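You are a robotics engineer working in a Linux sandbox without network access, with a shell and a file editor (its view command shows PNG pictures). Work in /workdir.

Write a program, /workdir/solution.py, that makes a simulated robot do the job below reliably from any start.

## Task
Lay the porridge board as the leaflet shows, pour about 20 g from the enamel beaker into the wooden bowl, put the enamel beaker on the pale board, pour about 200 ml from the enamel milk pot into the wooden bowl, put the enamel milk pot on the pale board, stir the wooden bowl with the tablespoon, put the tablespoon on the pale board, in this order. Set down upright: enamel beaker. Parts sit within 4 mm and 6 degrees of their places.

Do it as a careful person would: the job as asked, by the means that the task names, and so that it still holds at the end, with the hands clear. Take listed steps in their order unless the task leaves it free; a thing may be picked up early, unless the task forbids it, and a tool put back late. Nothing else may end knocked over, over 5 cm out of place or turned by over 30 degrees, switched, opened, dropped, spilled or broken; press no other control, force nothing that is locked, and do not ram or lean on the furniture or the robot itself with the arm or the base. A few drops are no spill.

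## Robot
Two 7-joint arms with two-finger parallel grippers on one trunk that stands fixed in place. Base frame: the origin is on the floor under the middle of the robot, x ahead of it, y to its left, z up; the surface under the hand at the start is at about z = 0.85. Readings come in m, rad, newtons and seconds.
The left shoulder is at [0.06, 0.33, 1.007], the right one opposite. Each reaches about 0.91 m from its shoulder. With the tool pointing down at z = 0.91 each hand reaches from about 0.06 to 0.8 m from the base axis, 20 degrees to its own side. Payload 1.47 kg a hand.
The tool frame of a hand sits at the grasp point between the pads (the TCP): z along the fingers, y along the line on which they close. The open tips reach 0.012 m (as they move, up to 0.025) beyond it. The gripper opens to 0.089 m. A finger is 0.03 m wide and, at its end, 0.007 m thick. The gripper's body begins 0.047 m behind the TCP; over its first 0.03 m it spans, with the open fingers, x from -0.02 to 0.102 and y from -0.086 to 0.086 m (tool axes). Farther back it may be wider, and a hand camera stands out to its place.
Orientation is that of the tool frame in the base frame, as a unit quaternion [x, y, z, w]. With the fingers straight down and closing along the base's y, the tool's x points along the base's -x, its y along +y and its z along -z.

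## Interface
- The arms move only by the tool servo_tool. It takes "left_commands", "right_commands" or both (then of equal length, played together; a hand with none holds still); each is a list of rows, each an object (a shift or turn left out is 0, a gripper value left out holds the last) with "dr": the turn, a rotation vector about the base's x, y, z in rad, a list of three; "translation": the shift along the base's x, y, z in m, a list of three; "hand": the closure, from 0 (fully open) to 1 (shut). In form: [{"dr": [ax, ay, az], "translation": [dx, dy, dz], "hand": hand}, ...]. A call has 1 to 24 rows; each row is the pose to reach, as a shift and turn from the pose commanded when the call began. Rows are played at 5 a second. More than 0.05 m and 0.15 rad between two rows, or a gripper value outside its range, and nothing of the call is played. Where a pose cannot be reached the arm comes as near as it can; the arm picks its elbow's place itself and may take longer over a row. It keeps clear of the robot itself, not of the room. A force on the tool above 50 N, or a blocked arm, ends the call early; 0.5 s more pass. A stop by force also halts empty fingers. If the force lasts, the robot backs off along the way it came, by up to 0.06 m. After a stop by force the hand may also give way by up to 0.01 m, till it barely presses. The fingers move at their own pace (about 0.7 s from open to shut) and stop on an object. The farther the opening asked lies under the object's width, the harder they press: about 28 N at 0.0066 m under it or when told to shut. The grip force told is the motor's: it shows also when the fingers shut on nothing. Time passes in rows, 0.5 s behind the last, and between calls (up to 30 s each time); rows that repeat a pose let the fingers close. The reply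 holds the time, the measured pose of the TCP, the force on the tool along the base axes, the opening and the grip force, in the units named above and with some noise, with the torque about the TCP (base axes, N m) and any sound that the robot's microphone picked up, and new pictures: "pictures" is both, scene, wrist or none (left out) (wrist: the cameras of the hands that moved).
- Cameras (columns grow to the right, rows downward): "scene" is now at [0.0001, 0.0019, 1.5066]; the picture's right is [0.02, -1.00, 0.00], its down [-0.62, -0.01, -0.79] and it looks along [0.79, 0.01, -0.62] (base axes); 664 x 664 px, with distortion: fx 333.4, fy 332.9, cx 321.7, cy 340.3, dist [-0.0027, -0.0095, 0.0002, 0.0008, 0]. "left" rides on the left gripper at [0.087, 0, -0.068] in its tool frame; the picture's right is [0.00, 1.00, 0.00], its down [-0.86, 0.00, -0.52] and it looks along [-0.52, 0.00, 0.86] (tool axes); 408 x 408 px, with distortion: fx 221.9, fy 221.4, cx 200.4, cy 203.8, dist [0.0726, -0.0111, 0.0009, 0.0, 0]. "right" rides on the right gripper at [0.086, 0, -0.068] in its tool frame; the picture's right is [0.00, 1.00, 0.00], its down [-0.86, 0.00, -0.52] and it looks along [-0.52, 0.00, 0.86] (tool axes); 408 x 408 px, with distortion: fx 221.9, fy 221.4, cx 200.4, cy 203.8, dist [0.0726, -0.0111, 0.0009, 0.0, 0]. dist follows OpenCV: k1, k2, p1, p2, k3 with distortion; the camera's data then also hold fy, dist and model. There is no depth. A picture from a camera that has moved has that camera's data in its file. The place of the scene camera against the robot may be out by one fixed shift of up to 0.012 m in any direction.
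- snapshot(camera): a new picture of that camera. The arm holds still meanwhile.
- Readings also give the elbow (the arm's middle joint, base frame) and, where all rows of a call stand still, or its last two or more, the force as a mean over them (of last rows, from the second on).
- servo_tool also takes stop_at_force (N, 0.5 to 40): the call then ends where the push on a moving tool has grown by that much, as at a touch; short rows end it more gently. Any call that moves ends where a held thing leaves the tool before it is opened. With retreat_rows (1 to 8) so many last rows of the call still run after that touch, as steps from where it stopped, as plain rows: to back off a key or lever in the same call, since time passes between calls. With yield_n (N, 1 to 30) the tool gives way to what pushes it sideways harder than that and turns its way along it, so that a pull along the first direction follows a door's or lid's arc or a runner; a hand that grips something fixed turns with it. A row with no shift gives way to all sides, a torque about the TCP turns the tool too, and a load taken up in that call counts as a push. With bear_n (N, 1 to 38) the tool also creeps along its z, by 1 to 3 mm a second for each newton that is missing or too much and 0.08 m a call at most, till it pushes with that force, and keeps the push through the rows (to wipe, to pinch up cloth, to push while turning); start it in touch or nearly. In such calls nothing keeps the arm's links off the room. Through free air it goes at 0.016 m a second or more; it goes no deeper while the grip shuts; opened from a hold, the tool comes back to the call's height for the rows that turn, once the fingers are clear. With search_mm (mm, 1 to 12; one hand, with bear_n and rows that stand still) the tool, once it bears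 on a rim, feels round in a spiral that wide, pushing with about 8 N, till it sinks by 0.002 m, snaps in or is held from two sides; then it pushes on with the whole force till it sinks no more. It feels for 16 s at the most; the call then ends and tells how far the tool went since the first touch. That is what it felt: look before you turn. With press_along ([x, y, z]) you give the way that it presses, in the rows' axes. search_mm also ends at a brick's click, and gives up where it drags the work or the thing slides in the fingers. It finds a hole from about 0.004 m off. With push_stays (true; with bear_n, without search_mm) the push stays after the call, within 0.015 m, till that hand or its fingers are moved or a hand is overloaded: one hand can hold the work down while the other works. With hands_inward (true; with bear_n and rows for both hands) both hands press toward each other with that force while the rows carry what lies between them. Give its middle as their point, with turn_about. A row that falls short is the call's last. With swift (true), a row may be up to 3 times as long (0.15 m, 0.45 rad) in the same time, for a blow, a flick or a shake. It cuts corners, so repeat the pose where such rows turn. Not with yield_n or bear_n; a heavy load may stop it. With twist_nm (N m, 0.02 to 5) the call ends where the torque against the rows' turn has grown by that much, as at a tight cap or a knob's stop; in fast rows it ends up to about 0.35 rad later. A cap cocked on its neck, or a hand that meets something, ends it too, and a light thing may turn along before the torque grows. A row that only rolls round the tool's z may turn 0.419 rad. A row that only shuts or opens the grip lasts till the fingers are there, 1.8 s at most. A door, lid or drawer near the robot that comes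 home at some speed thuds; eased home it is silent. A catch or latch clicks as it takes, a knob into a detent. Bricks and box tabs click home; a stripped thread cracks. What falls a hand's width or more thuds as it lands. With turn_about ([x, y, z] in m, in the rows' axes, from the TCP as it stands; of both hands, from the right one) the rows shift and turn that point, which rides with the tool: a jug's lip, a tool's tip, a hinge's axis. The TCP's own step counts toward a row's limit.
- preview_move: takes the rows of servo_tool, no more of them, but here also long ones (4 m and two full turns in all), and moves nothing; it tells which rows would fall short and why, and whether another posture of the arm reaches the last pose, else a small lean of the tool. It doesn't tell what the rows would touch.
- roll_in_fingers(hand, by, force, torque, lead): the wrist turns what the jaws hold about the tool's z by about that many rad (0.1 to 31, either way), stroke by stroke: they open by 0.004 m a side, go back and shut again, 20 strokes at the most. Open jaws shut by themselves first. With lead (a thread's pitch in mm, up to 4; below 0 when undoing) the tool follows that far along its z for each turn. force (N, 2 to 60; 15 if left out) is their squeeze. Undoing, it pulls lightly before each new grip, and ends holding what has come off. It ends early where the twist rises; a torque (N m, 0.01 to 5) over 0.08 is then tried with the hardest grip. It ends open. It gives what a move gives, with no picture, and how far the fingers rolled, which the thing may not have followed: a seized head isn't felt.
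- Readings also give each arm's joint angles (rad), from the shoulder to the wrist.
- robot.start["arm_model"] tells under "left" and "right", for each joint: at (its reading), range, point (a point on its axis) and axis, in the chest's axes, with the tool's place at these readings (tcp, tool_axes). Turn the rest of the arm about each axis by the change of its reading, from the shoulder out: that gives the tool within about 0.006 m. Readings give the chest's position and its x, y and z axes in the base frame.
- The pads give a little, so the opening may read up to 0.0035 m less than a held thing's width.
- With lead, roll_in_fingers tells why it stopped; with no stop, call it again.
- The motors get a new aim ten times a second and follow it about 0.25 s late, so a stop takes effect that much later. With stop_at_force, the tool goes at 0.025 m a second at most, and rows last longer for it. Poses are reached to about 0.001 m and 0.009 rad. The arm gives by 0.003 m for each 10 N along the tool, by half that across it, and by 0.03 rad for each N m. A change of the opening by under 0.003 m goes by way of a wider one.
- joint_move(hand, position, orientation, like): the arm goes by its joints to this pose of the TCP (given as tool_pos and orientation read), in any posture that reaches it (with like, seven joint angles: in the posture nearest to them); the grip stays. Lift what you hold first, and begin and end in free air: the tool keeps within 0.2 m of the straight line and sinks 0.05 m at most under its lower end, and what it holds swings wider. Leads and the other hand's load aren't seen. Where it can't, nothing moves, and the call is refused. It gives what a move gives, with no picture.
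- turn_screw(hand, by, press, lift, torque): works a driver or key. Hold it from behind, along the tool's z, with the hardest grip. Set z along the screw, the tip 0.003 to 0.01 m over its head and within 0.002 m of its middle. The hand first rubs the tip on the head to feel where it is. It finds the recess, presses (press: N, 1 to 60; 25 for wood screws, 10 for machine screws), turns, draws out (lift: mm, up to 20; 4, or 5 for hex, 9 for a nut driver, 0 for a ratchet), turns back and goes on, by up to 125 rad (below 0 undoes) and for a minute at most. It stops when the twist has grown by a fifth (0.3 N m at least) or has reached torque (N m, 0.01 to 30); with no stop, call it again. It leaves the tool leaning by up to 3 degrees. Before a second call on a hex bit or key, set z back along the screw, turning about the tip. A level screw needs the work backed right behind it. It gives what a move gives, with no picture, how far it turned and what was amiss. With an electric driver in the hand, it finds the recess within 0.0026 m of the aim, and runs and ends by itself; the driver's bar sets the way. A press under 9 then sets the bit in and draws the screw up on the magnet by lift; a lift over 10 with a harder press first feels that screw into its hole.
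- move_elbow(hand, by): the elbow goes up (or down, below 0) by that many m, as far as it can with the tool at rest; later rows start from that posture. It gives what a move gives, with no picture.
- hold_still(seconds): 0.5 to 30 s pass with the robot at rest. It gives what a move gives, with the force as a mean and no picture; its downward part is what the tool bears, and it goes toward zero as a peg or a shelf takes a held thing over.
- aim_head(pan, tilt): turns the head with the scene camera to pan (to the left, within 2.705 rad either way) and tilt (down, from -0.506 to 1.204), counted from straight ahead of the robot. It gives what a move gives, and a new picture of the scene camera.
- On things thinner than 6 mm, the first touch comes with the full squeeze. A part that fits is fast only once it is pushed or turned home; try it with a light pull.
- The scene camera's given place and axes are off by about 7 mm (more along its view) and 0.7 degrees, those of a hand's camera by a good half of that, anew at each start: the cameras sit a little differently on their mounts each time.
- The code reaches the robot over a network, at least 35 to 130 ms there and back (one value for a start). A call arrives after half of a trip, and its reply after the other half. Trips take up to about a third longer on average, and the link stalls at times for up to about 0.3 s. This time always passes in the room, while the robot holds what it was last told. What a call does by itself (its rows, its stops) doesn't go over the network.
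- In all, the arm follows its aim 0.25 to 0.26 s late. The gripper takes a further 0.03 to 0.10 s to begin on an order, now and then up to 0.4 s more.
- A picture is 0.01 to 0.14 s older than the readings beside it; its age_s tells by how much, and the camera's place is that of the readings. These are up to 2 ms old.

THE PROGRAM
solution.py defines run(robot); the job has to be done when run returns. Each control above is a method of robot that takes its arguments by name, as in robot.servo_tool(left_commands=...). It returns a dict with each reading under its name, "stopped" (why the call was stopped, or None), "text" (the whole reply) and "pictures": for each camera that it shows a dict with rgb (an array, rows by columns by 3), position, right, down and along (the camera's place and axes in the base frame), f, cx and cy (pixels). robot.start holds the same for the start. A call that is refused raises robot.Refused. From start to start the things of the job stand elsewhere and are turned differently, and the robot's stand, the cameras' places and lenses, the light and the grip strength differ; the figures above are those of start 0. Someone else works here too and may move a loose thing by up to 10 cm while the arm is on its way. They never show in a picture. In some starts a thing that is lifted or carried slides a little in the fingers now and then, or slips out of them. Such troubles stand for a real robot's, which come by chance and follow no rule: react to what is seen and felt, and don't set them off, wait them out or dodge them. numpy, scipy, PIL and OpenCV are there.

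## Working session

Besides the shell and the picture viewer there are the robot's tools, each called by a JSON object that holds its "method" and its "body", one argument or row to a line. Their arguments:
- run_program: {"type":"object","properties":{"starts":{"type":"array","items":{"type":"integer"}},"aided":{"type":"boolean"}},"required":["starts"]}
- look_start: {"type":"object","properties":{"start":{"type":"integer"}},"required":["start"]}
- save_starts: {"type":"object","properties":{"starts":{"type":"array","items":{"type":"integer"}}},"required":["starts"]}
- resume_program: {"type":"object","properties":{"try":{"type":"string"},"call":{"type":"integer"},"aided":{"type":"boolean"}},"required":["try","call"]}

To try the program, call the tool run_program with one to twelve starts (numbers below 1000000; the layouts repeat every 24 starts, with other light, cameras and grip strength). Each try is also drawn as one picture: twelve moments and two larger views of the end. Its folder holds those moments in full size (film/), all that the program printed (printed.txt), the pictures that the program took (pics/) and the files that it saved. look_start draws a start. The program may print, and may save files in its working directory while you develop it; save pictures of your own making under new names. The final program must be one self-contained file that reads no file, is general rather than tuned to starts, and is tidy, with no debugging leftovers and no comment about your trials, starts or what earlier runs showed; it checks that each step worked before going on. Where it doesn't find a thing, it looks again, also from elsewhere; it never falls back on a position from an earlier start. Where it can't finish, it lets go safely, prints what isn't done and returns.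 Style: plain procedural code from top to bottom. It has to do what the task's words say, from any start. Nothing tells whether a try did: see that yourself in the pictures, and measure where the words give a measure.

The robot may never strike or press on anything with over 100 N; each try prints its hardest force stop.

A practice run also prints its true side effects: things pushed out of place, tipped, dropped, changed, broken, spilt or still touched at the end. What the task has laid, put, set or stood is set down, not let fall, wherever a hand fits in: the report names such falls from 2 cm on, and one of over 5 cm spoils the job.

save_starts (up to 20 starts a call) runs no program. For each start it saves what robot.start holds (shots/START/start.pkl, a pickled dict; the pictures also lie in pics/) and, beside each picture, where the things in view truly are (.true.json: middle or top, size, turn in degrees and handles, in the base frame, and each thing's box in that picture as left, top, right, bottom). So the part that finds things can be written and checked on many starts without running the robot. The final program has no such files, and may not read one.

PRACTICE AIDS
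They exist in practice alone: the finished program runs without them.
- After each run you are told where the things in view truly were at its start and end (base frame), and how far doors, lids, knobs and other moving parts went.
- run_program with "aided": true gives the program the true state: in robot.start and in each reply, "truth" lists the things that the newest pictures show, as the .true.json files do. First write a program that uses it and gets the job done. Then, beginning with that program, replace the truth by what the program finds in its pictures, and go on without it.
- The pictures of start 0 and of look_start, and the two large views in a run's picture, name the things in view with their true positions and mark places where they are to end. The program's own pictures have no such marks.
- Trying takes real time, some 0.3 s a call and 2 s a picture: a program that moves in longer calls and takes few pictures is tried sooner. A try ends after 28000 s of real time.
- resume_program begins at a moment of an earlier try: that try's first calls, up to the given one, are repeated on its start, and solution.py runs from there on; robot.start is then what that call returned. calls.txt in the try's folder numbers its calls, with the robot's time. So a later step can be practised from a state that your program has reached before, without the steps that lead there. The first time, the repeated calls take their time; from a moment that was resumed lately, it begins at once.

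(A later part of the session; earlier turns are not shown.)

{"method": "run_program", "body": {
  "starts": [96,100,102,104,107,108,109,110,114,115,117,119],
  "aided": false
}}

```text
start 96: the program ran to its end; ended at 2756 s after 638 calls; force stops 0; side effects: none; picture: runs/020_start96/film.png
truly, at the start (base frame, m): porridge board middle [0.52, 0.058, 0.858], turned -90.0 degrees; wooden bowl middle [0.523, 0.304, 0.882], turned -88.0 degrees; raspberry jar middle [0.706, 0.301, 0.887], turned 106.0 degrees; hazelnut jar middle [0.784, 0.169, 0.887], turned 147.0 degrees; enamel beaker middle [0.698, -0.073, 0.893], turned -10.0 degrees; pale board top [0.727, 0.239, 0.861], turned -87.0 degrees; enamel milk pot middle [0.518, -0.221, 0.9], turned 93.0 degrees; tablespoon middle [0.594, -0.38, 0.859], turned 179.0 degrees
truly, at the end (base frame, m): porridge board middle [0.52, 0.058, 0.858], turned -90.0 degrees; wooden bowl middle [0.522, 0.098, 0.889], turned -88.0 degrees; raspberry jar middle [0.562, -0.033, 0.883], turned 106.0 degrees; hazelnut jar middle [0.478, -0.033, 0.883], turned 176.0 degrees; enamel beaker middle [0.764, 0.243, 0.904], turned -12.0 degrees; pale board top [0.727, 0.239, 0.861], turned -87.0 degrees; enamel milk pot middle [0.726, 0.155, 0.911], turned 123.0 degrees; tablespoon middle [0.672, 0.291, 0.87], turned -95.0 degrees; strawberry middle [0.613, 0.572, 0.889], turned -154.0 degrees
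truly, parts that move: left hot plate heat dial turns from 210 (shut) to 0 (open) degrees: 210 at the start, 210 to 210 on the way, 210 at the end; kitchen scale tare button slides from 0 (shut) to 2 (open) mm: -0 at the start, -0 to -0 on the way, -0 at the end; right hot plate heat dial turns from 210 (shut) to 0 (open) degrees: 210 at the start, 210 to 210 on the way, 210 at the end
Done: lay the wooden bowl on the porridge board.
Done: lay the raspberry jar on the porridge board.
Done: lay the hazelnut jar on the porridge board.
Poured 20.0 g from the enamel beaker.
Done: pour 20 g from the enamel beaker.
Done: put the enamel beaker on the pale board.
Poured 202 g from the enamel milk pot.
Done: pour 200 ml from the enamel milk pot.
Done: put the enamel milk pot on the pale board.
Done: stir the wooden bowl.
Done: put the tablespoon on the pale board.
Done: check that everything is still in its place.

start 100: the program ran to its end; ended at 393 s after 318 calls; force stops 0; side effects: none; picture: runs/020_start100/film.png
truly, at the start (base frame, m): porridge board middle [0.498, 0.066, 0.858], turned -82.0 degrees; wooden bowl middle [0.503, 0.364, 0.882], turned -5.0 degrees; raspberry jar middle [0.742, 0.288, 0.887], turned -144.0 degrees; hazelnut jar middle [0.715, 0.17, 0.887], turned -166.0 degrees; enamel beaker middle [0.679, -0.06, 0.893], turned -72.0 degrees; pale board top [0.72, 0.285, 0.861], turned -90.0 degrees; enamel milk pot middle [0.58, -0.202, 0.9], turned -178.0 degrees; tablespoon middle [0.613, -0.312, 0.859], turned -9.0 degrees
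truly, at the end (base frame, m): porridge board middle [0.498, 0.066, 0.858], turned -82.0 degrees; wooden bowl middle [0.491, 0.106, 0.889], turned 3.0 degrees; raspberry jar middle [0.553, -0.019, 0.883], turned -165.0 degrees; hazelnut jar middle [0.698, -0.015, 0.874], turned 161.0 degrees; enamel beaker middle [0.677, -0.064, 0.893], turned -72.0 degrees; pale board top [0.72, 0.285, 0.861], turned -90.0 degrees; enamel milk pot middle [0.58, -0.202, 0.9], turned -178.0 degrees; tablespoon middle [0.613, -0.312, 0.859], turned -9.0 degrees; trivet middle [0.605, -0.475, 0.859], turned -86.0 degrees
truly, parts that move: left hot plate heat dial turns from 210 (shut) to 0 (open) degrees: 210 at the start, 210 to 210 on the way, 210 at the end; right hot plate heat dial turns from 210 (shut) to 0 (open) degrees: 210 at the start, 210 to 210 on the way, 210 at the end
Done: lay the wooden bowl on the porridge board.
Done: lay the raspberry jar on the porridge board.
Trouble: the hazelnut jar could not be carried all the way.
Trouble: the hazelnut jar could not be taken.
Not done: lay the hazelnut jar on the porridge board.
Not done: pour 20 g from the enamel beaker.
Not done: put the enamel beaker on the pale board.
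Not done: pour 200 ml from the enamel milk pot.
Not done: put the enamel milk pot on the pale board.
Not done: stir the wooden bowl.
Not done: put the tablespoon on the pale board.
Not done: check that everything is still in its place.

start 102: the program ran to its end; ended at 2440 s after 580 calls; force stops 0; side effects: none; picture: runs/020_start102/film.png
truly, at the start (base frame, m): porridge board middle [0.47, 0.067, 0.858], turned -90.0 degrees; wooden bowl middle [0.505, 0.307, 0.882], turned -96.0 degrees; raspberry jar middle [0.664, 0.276, 0.887], turned -71.0 degrees; hazelnut jar middle [0.785, 0.269, 0.887], turned 26.0 degrees; enamel beaker middle [0.662, 0.006, 0.893], turned -108.0 degrees; pale board top [0.729, 0.24, 0.861], turned -92.0 degrees; enamel milk pot middle [0.532, -0.175, 0.9], turned 89.0 degrees; tablespoon middle [0.502, -0.301, 0.859], turned -9.0 degrees
truly, at the end (base frame, m): porridge board middle [0.472, 0.064, 0.858], turned -91.0 degrees; wooden bowl middle [0.472, 0.102, 0.889], turned -96.0 degrees; raspberry jar middle [0.512, -0.028, 0.883], turned -87.0 degrees; hazelnut jar middle [0.428, -0.027, 0.883], turned 72.0 degrees; enamel beaker middle [0.764, 0.237, 0.904], turned -74.0 degrees; pale board top [0.729, 0.24, 0.861], turned -92.0 degrees; enamel milk pot middle [0.723, 0.155, 0.911], turned 114.0 degrees; tablespoon middle [0.68, 0.292, 0.87], turned -98.0 degrees; strawberry middle [0.613, 0.572, 0.889], turned -154.0 degrees
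truly, parts that move: left hot plate heat dial turns from 210 (shut) to 0 (open) degrees: 210 at the start, 210 to 210 on the way, 210 at the end
Done: lay the wooden bowl on the porridge board.
Done: lay the raspberry jar on the porridge board.
Done: lay the hazelnut jar on the porridge board.
Poured 19.6 g from the enamel beaker.
Done: pour 20 g from the enamel beaker.
Done: put the enamel beaker on the pale board.
Poured 203 g from the enamel milk pot.
Done: pour 200 ml from the enamel milk pot.
Done: put the enamel milk pot on the pale board.
Done: stir the wooden bowl.
Done: put the tablespoon on the pale board.
Done: check that everything is still in its place.

start 104: the program ran to its end; ended at 119 s after 95 calls; force stops 0; side effects: none; picture: runs/020_start104/film.png
truly, at the start (base frame, m): porridge board middle [0.519, 0.044, 0.858], turned -89.0 degrees; wooden bowl middle [0.488, 0.306, 0.882], turned 12.0 degrees; raspberry jar middle [0.789, 0.197, 0.887], turned 61.0 degrees; hazelnut jar middle [0.601, 0.326, 0.874], turned 95.0 degrees; enamel beaker middle [0.674, -0.121, 0.893], turned -168.0 degrees; pale board top [0.72, 0.235, 0.861], turned -90.0 degrees; enamel milk pot middle [0.523, -0.207, 0.9], turned 100.0 degrees; tablespoon middle [0.506, -0.359, 0.859], turned 16.0 degrees
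truly, at the end (base frame, m): porridge board middle [0.519, 0.044, 0.858], turned -89.0 degrees; wooden bowl middle [0.488, 0.306, 0.882], turned 12.0 degrees; raspberry jar middle [0.789, 0.197, 0.887], turned 61.0 degrees; hazelnut jar middle [0.601, 0.326, 0.874], turned 95.0 degrees; enamel beaker middle [0.674, -0.121, 0.893], turned -168.0 degrees; pale board top [0.72, 0.235, 0.861], turned -90.0 degrees; enamel milk pot middle [0.523, -0.207, 0.9], turned 100.0 degrees; tablespoon middle [0.506, -0.359, 0.859], turned 16.0 degrees; strawberry middle [0.613, 0.572, 0.889], turned -154.0 degrees
truly, parts that move: left hot plate heat dial turns from 210 (shut) to 0 (open) degrees: 210 at the start, 210 to 210 on the way, 210 at the end
Trouble: the hazelnut jar is nowhere to be seen.
Not done: lay the wooden bowl on the porridge board.
Not done: lay the raspberry jar on the porridge board.
Not done: lay the hazelnut jar on the porridge board.
Not done: pour 20 g from the enamel beaker.
Not done: put the enamel beaker on the pale board.
Not done: pour 200 ml from the enamel milk pot.
Not done: put the enamel milk pot on the pale board.
Not done: stir the wooden bowl.
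Not done: put the tablespoon on the pale board.
Not done: check that everything is still in its place.

start 107: the program ran to its end; ended at 3158 s after 671 calls; force stops 0; side effects: none; picture: runs/020_start107/film.png
truly, at the start (base frame, m): porridge board middle [0.53, 0.05, 0.858], turned -90.0 degrees; wooden bowl middle [0.523, 0.294, 0.882], turned -82.0 degrees; raspberry jar middle [0.759, 0.267, 0.887], turned 33.0 degrees; hazelnut jar middle [0.675, 0.247, 0.887], turned -1.0 degrees; enamel beaker middle [0.661, -0.163, 0.893], turned -21.0 degrees; pale board top [0.72, 0.235, 0.861], turned -90.0 degrees; enamel milk pot middle [0.51, -0.203, 0.9], turned 173.0 degrees; tablespoon middle [0.476, -0.337, 0.859], turned 170.0 degrees
truly, at the end (base frame, m): porridge board middle [0.531, 0.051, 0.858], turned -92.0 degrees; wooden bowl middle [0.533, 0.09, 0.889], turned -84.0 degrees; raspberry jar middle [0.571, -0.042, 0.883], turned -13.0 degrees; hazelnut jar middle [0.487, -0.039, 0.883], turned 12.0 degrees; enamel beaker middle [0.758, 0.232, 0.904], turned 12.0 degrees; pale board top [0.72, 0.235, 0.861], turned -90.0 degrees; enamel milk pot middle [0.707, 0.13, 0.911], turned -153.0 degrees; tablespoon middle [0.674, 0.287, 0.87], turned 75.0 degrees; strawberry middle [0.613, 0.572, 0.889], turned -154.0 degrees
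truly, parts that move: left hot plate heat dial turns from 210 (shut) to 0 (open) degrees: 210 at the start, 210 to 210 on the way, 210 at the end; kitchen scale tare button slides from 0 (shut) to 2 (open) mm: -0 at the start, -0 to -0 on the way, -0 at the end
Done: lay the wooden bowl on the porridge board.
Done: lay the raspberry jar on the porridge board.
Done: lay the hazelnut jar on the porridge board.
Poured 19.6 g from the enamel beaker.
Done: pour 20 g from the enamel beaker.
Done: put the enamel beaker on the pale board.
Poured 204 g from the enamel milk pot.
Done: pour 200 ml from the enamel milk pot.
Done: put the enamel milk pot on the pale board.
Done: stir the wooden bowl.
Done: put the tablespoon on the pale board.
Done: check that everything is still in its place.

start 108: the program ran to its end; ended at 2495 s after 592 calls; force stops 0; side effects: none; picture: runs/020_start108/film.png
truly, at the start (base frame, m): porridge board middle [0.505, 0.071, 0.858], turned -88.0 degrees; wooden bowl middle [0.53, 0.321, 0.882], turned 93.0 degrees; raspberry jar middle [0.728, 0.31, 0.887], turned -106.0 degrees; hazelnut jar middle [0.775, 0.134, 0.887], turned -32.0 degrees; enamel beaker middle [0.657, -0.1, 0.893], turned 102.0 degrees; pale board top [0.721, 0.243, 0.861], turned -88.0 degrees; enamel milk pot middle [0.453, -0.178, 0.9], turned -153.0 degrees; tablespoon middle [0.515, -0.341, 0.859], turned -17.0 degrees
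truly, at the end (base frame, m): porridge board middle [0.505, 0.071, 0.858], turned -88.0 degrees; wooden bowl middle [0.505, 0.11, 0.889], turned 97.0 degrees; raspberry jar middle [0.551, -0.02, 0.883], turned -137.0 degrees; hazelnut jar middle [0.467, -0.022, 0.883], turned -60.0 degrees; enamel beaker middle [0.758, 0.243, 0.904], turned 95.0 degrees; pale board top [0.721, 0.243, 0.861], turned -88.0 degrees; enamel milk pot middle [0.727, 0.126, 0.911], turned -96.0 degrees; tablespoon middle [0.687, 0.291, 0.87], turned -103.0 degrees; strawberry middle [0.613, 0.572, 0.889], turned -154.0 degrees
truly, parts that move: left hot plate heat dial turns from 210 (shut) to 0 (open) degrees: 210 at the start, 210 to 210 on the way, 210 at the end
Done: lay the wooden bowl on the porridge board.
Done: lay the raspberry jar on the porridge board.
Done: lay the hazelnut jar on the porridge board.
Poured 19.8 g from the enamel beaker.
Done: pour 20 g from the enamel beaker.
Done: put the enamel beaker on the pale board.
Poured 202 g from the enamel milk pot.
Done: pour 200 ml from the enamel milk pot.
Done: put the enamel milk pot on the pale board.
Done: stir the wooden bowl.
Done: put the tablespoon on the pale board.
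Done: check that everything is still in its place.

start 109: the program ran to its end; ended at 3989 s after 875 calls; force stops 0; side effects: none; picture: runs/020_start109/film.png
truly, at the start (base frame, m): porridge board middle [0.467, 0.079, 0.858], turned 14.0 degrees; wooden bowl middle [0.491, 0.315, 0.882], turned -81.0 degrees; raspberry jar middle [0.791, 0.162, 0.887], turned 88.0 degrees; hazelnut jar middle [0.697, 0.058, 0.881], turned 30.0 degrees; enamel beaker middle [0.653, -0.139, 0.893], turned 39.0 degrees; pale board top [0.727, 0.243, 0.861], turned -88.0 degrees; enamel milk pot middle [0.503, -0.171, 0.9], turned 96.0 degrees; tablespoon middle [0.577, -0.3, 0.859], turned -179.0 degrees
truly, at the end (base frame, m): porridge board middle [0.467, 0.083, 0.858], turned 15.0 degrees; wooden bowl middle [0.429, 0.071, 0.889], turned -96.0 degrees; raspberry jar middle [0.545, 0.146, 0.883], turned 6.0 degrees; hazelnut jar middle [0.566, 0.066, 0.883], turned 121.0 degrees; enamel beaker middle [0.764, 0.245, 0.904], turned 65.0 degrees; pale board top [0.727, 0.243, 0.861], turned -88.0 degrees; enamel milk pot middle [0.724, 0.16, 0.911], turned 121.0 degrees; tablespoon middle [0.686, 0.302, 0.87], turned -91.0 degrees; strawberry middle [0.613, 0.572, 0.889], turned -154.0 degrees
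truly, parts that move: left hot plate heat dial turns from 210 (shut) to 0 (open) degrees: 210 at the start, 210 to 210 on the way, 210 at the end; kitchen scale tare button slides from 0 (shut) to 2 (open) mm: -0 at the start, -0 to -0 on the way, -0 at the end
Done: lay the wooden bowl on the porridge board.
Done: lay the raspberry jar on the porridge board.
Done: lay the hazelnut jar on the porridge board.
Poured 19.8 g from the enamel beaker.
Done: pour 20 g from the enamel beaker.
Done: put the enamel beaker on the pale board.
Poured 200 g from the enamel milk pot.
Done: pour 200 ml from the enamel milk pot.
Done: put the enamel milk pot on the pale board.
Trouble: the tablespoon could not be carried all the way.
Trouble: the tablespoon could not be carried all the way.
Done: stir the wooden bowl.
Done: put the tablespoon on the pale board.
Done: check that everything is still in its place.

start 110: the program ran to its end; ended at 3157 s after 706 calls; force stops 0; side effects: none; picture: runs/020_start110/film.png
truly, at the start (base frame, m): porridge board middle [0.524, 0.086, 0.858], turned -89.0 degrees; wooden bowl middle [0.497, 0.367, 0.882], turned -83.0 degrees; raspberry jar middle [0.679, 0.142, 0.887], turned -178.0 degrees; hazelnut jar middle [0.782, 0.209, 0.887], turned -116.0 degrees; enamel beaker middle [0.649, -0.214, 0.893], turned 133.0 degrees; pale board top [0.724, 0.292, 0.861], turned -88.0 degrees; enamel milk pot middle [0.509, -0.17, 0.9], turned 74.0 degrees; tablespoon middle [0.588, -0.325, 0.859], turned 6.0 degrees
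truly, at the end (base frame, m): porridge board middle [0.524, 0.083, 0.858], turned -91.0 degrees; wooden bowl middle [0.524, 0.124, 0.889], turned -83.0 degrees; raspberry jar middle [0.565, -0.009, 0.883], turned 152.0 degrees; hazelnut jar middle [0.481, -0.008, 0.883], turned -52.0 degrees; enamel beaker middle [0.762, 0.279, 0.904], turned 159.0 degrees; pale board top [0.724, 0.292, 0.861], turned -88.0 degrees; enamel milk pot middle [0.725, 0.197, 0.911], turned 117.0 degrees; tablespoon middle [0.677, 0.332, 0.87], turned -90.0 degrees; trivet middle [0.605, -0.475, 0.859], turned -86.0 degrees
truly, parts that move: left hot plate heat dial turns from 210 (shut) to 0 (open) degrees: 210 at the start, 210 to 210 on the way, 210 at the end; right hot plate heat dial turns from 210 (shut) to 0 (open) degrees: 210 at the start, 210 to 210 on the way, 210 at the end; kitchen scale tare button slides from 0 (shut) to 2 (open) mm: -0 at the start, -0 to -0 on the way, -0 at the end
Done: lay the wooden bowl on the porridge board.
Done: lay the raspberry jar on the porridge board.
Done: lay the hazelnut jar on the porridge board.
Poured 20.3 g from the enamel beaker.
Done: pour 20 g from the enamel beaker.
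Done: put the enamel beaker on the pale board.
Poured 204 g from the enamel milk pot.
Done: pour 200 ml from the enamel milk pot.
Done: put the enamel milk pot on the pale board.
Done: stir the wooden bowl.
Done: put the tablespoon on the pale board.
Done: check that everything is still in its place.

start 114: the program ran to its end; ended at 2551 s after 620 calls; force stops 0; side effects: none; picture: runs/020_start114/film.png
truly, at the start (base frame, m): porridge board middle [0.511, 0.07, 0.858], turned -89.0 degrees; wooden bowl middle [0.498, 0.318, 0.882], turned -173.0 degrees; raspberry jar middle [0.735, 0.3, 0.887], turned -92.0 degrees; hazelnut jar middle [0.698, 0.093, 0.887], turned 65.0 degrees; enamel beaker middle [0.682, -0.072, 0.893], turned -120.0 degrees; pale board top [0.72, 0.235, 0.861], turned -90.0 degrees; enamel milk pot middle [0.562, -0.189, 0.9], turned -3.0 degrees; tablespoon middle [0.585, -0.356, 0.859], turned -175.0 degrees
truly, at the end (base frame, m): porridge board middle [0.514, 0.073, 0.858], turned -90.0 degrees; wooden bowl middle [0.515, 0.109, 0.889], turned -172.0 degrees; raspberry jar middle [0.555, -0.021, 0.883], turned -121.0 degrees; hazelnut jar middle [0.47, -0.019, 0.883], turned 95.0 degrees; enamel beaker middle [0.757, 0.232, 0.904], turned -116.0 degrees; pale board top [0.72, 0.235, 0.861], turned -90.0 degrees; enamel milk pot middle [0.741, 0.149, 0.911], turned 29.0 degrees; tablespoon middle [0.673, 0.287, 0.87], turned -90.0 degrees; strawberry middle [0.613, 0.572, 0.889], turned -154.0 degrees
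truly, parts that move: left hot plate heat dial turns from 210 (shut) to 0 (open) degrees: 210 at the start, 210 to 210 on the way, 210 at the end; kitchen scale tare button slides from 0 (shut) to 2 (open) mm: -0 at the start, -0 to -0 on the way, -0 at the end; right hot plate heat dial turns from 210 (shut) to 0 (open) degrees: 210 at the start, 210 to 210 on the way, 210 at the end
Done: lay the wooden bowl on the porridge board.
Done: lay the raspberry jar on the porridge board.
Done: lay the hazelnut jar on the porridge board.
Poured 19.5 g from the enamel beaker.
Done: pour 20 g from the enamel beaker.
Done: put the enamel beaker on the pale board.
Poured 205 g from the enamel milk pot.
Done: pour 200 ml from the enamel milk pot.
Done: put the enamel milk pot on the pale board.
Done: stir the wooden bowl.
Done: put the tablespoon on the pale board.
Done: check that everything is still in its place.

start 115: the program ran to its end; ended at 3088 s after 781 calls; force stops 0; side effects: none; picture: runs/020_start115/film.png
truly, at the start (base frame, m): porridge board middle [0.52, 0.045, 0.858], turned -94.0 degrees; wooden bowl middle [0.506, 0.309, 0.882], turned 163.0 degrees; raspberry jar middle [0.654, 0.295, 0.887], turned -32.0 degrees; hazelnut jar middle [0.747, 0.163, 0.887], turned 179.0 degrees; enamel beaker middle [0.654, -0.217, 0.893], turned 60.0 degrees; pale board top [0.725, 0.244, 0.861], turned -91.0 degrees; enamel milk pot middle [0.47, -0.213, 0.9], turned -61.0 degrees; tablespoon middle [0.533, -0.362, 0.859], turned 2.0 degrees
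truly, at the end (base frame, m): porridge board middle [0.52, 0.045, 0.858], turned -94.0 degrees; wooden bowl middle [0.521, 0.085, 0.889], turned 159.0 degrees; raspberry jar middle [0.555, -0.049, 0.883], turned -51.0 degrees; hazelnut jar middle [0.473, -0.044, 0.883], turned -139.0 degrees; enamel beaker middle [0.762, 0.242, 0.904], turned 78.0 degrees; pale board top [0.725, 0.244, 0.861], turned -91.0 degrees; enamel milk pot middle [0.728, 0.125, 0.911], turned -90.0 degrees; tablespoon middle [0.681, 0.304, 0.87], turned 74.0 degrees; strawberry middle [0.613, 0.572, 0.889], turned -154.0 degrees
truly, parts that move: left hot plate heat dial turns from 210 (shut) to 0 (open) degrees: 210 at the start, 210 to 210 on the way, 210 at the end
Done: lay the wooden bowl on the porridge board.
Done: lay the raspberry jar on the porridge board.
Done: lay the hazelnut jar on the porridge board.
Trouble: the enamel beaker has slid too far in the fingers.
Poured 20.6 g from the enamel beaker.
Done: pour 20 g from the enamel beaker.
Done: put the enamel beaker on the pale board.
Poured 204 g from the enamel milk pot.
Done: pour 200 ml from the enamel milk pot.
Done: put the enamel milk pot on the pale board.
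Done: stir the wooden bowl.
Done: put the tablespoon on the pale board.
Done: check that everything is still in its place.

start 117: the program ran to its end; ended at 2196 s after 576 calls; force stops 0; side effects: tablespoon was dropped, not set down; picture: runs/020_start117/film.png
truly, at the start (base frame, m): porridge board middle [0.53, 0.15, 0.858], turned -90.0 degrees; wooden bowl middle [0.469, 0.394, 0.882], turned -92.0 degrees; raspberry jar middle [0.697, 0.446, 0.887], turned -40.0 degrees; hazelnut jar middle [0.686, 0.102, 0.876], turned -58.0 degrees; enamel beaker middle [0.694, -0.073, 0.893], turned 101.0 degrees; pale board top [0.72, 0.335, 0.861], turned -90.0 degrees; enamel milk pot middle [0.52, -0.065, 0.9], turned 90.0 degrees; tablespoon middle [0.572, -0.205, 0.859], turned -13.0 degrees; trivet middle [0.605, -0.425, 0.859], turned -86.0 degrees
truly, at the end (base frame, m): porridge board middle [0.53, 0.15, 0.858], turned -90.0 degrees; wooden bowl middle [0.534, 0.191, 0.889], turned -96.0 degrees; raspberry jar middle [0.572, 0.057, 0.883], turned -39.0 degrees; hazelnut jar middle [0.487, 0.058, 0.883], turned -69.0 degrees; enamel beaker middle [0.755, 0.335, 0.904], turned 109.0 degrees; pale board top [0.72, 0.335, 0.861], turned -90.0 degrees; enamel milk pot middle [0.712, 0.248, 0.911], turned 121.0 degrees; tablespoon middle [0.434, 0.266, 0.865], turned -107.0 degrees; trivet middle [0.605, -0.425, 0.859], turned -86.0 degrees
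truly, parts that move: left hot plate heat dial turns from 210 (shut) to 0 (open) degrees: 210 at the start, 210 to 210 on the way, 210 at the end; kitchen scale tare button slides from 0 (shut) to 2 (open) mm: -0 at the start, -0 to -0 on the way, -0 at the end; right hot plate heat dial turns from 210 (shut) to 0 (open) degrees: 210 at the start, 210 to 210 on the way, 210 at the end
Done: lay the wooden bowl on the porridge board.
Done: lay the raspberry jar on the porridge board.
Done: lay the hazelnut jar on the porridge board.
Poured 20.0 g from the enamel beaker.
Done: pour 20 g from the enamel beaker.
Done: put the enamel beaker on the pale board.
Poured 200 g from the enamel milk pot.
Done: pour 200 ml from the enamel milk pot.
Done: put the enamel milk pot on the pale board.
Done: stir the wooden bowl.
Trouble: the tablespoon could not be carried all the way.
Trouble: the tablespoon is nowhere to be seen.
Not done: put the tablespoon on the pale board.
Not done: check that everything is still in its place.

start 119: the program ran to its end; ended at 2255 s after 670 calls; force stops 0; side effects: none; picture: runs/020_start119/film.png
truly, at the start (base frame, m): porridge board middle [0.53, -0.05, 0.858], turned -90.0 degrees; wooden bowl middle [0.479, 0.206, 0.882], turned -4.0 degrees; raspberry jar middle [0.689, 0.247, 0.887], turned 57.0 degrees; hazelnut jar middle [0.754, 0.136, 0.887], turned -10.0 degrees; enamel beaker middle [0.653, -0.285, 0.893], turned 159.0 degrees; pale board top [0.727, 0.139, 0.861], turned -92.0 degrees; enamel milk pot middle [0.52, -0.265, 0.9], turned 90.0 degrees; tablespoon middle [0.564, -0.413, 0.859], turned 165.0 degrees
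truly, at the end (base frame, m): porridge board middle [0.534, -0.05, 0.858], turned -91.0 degrees; wooden bowl middle [0.536, -0.013, 0.889], turned -4.0 degrees; raspberry jar middle [0.573, -0.143, 0.883], turned 59.0 degrees; hazelnut jar middle [0.49, -0.141, 0.883], turned -55.0 degrees; enamel beaker middle [0.764, 0.138, 0.904], turned -179.0 degrees; pale board top [0.727, 0.139, 0.861], turned -92.0 degrees; enamel milk pot middle [0.699, 0.023, 0.911], turned -118.0 degrees; tablespoon middle [0.697, 0.202, 0.87], turned -107.0 degrees; strawberry middle [0.613, 0.472, 0.889], turned -154.0 degrees; strawberry middle [0.632, 0.499, 0.909], turned -66.0 degrees; strawberry middle [0.617, 0.504, 0.888], turned -86.0 degrees
truly, parts that move: left hot plate heat dial turns from 210 (shut) to 0 (open) degrees: 210 at the start, 210 to 210 on the way, 210 at the end; kitchen scale tare button slides from 0 (shut) to 2 (open) mm: -0 at the start, -0 to -0 on the way, -0 at the end; right hot plate heat dial turns from 210 (shut) to 0 (open) degrees: 210 at the start, 210 to 210 on the way, 210 at the end
Done: lay the wooden bowl on the porridge board.
Done: lay the raspberry jar on the porridge board.
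Done: lay the hazelnut jar on the porridge board.
Poured 20.8 g from the enamel beaker.
Done: pour 20 g from the enamel beaker.
Done: put the enamel beaker on the pale board.
Poured 198 g from the enamel milk pot.
Done: pour 200 ml from the enamel milk pot.
Done: put the enamel milk pot on the pale board.
Done: stir the wooden bowl.
Done: put the tablespoon on the pale board.
Done: check that everything is still in its place.
```

```bash
cd /workdir; wc -l dev/p*.py; ls runs/020_start100 runs/020_start104/pics | head -80
```

```text
  135 dev/p1_head.py
  111 dev/p2_motion.py
  189 dev/p3_plan.py
  392 dev/p4_see.py
  193 dev/p5_find.py
  166 dev/p6_look.py
  351 dev/p7_handle.py
  339 dev/p8_steps.py
 1876 total
runs/020_start100:
calls.txt
film
film.png
pics
printed.txt
solution.py

runs/020_start104/pics:
000_left.json
000_left.png
000_right.json
000_right.png
000_scene.json
000_scene.png
004_scene.json
004_scene.png
005_scene.json
005_scene.png
009_left.json
009_left.png
012_left.json
012_left.png
015_left.json
015_left.png
019_left.json
019_left.png
022_left.json
022_left.png
025_left.json
025_left.png
032_right.json
032_right.png
036_right.json
036_right.png
039_right.json
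039_right.png
042_right.json
042_right.png
046_right.json
046_right.png
049_right.json
049_right.png
056_left.json
056_left.png
061_scene.json
061_scene.png
064_left.json
064_left.png
068_left.json
068_left.png
071_left.json
071_left.png
075_left.json
075_left.png
078_left.json
078_left.png
085_right.json
085_right.png
089_right.json
089_right.png
096_left.json
096_left.png
103_right.json
103_right.png
106_right.json
106_right.png
```

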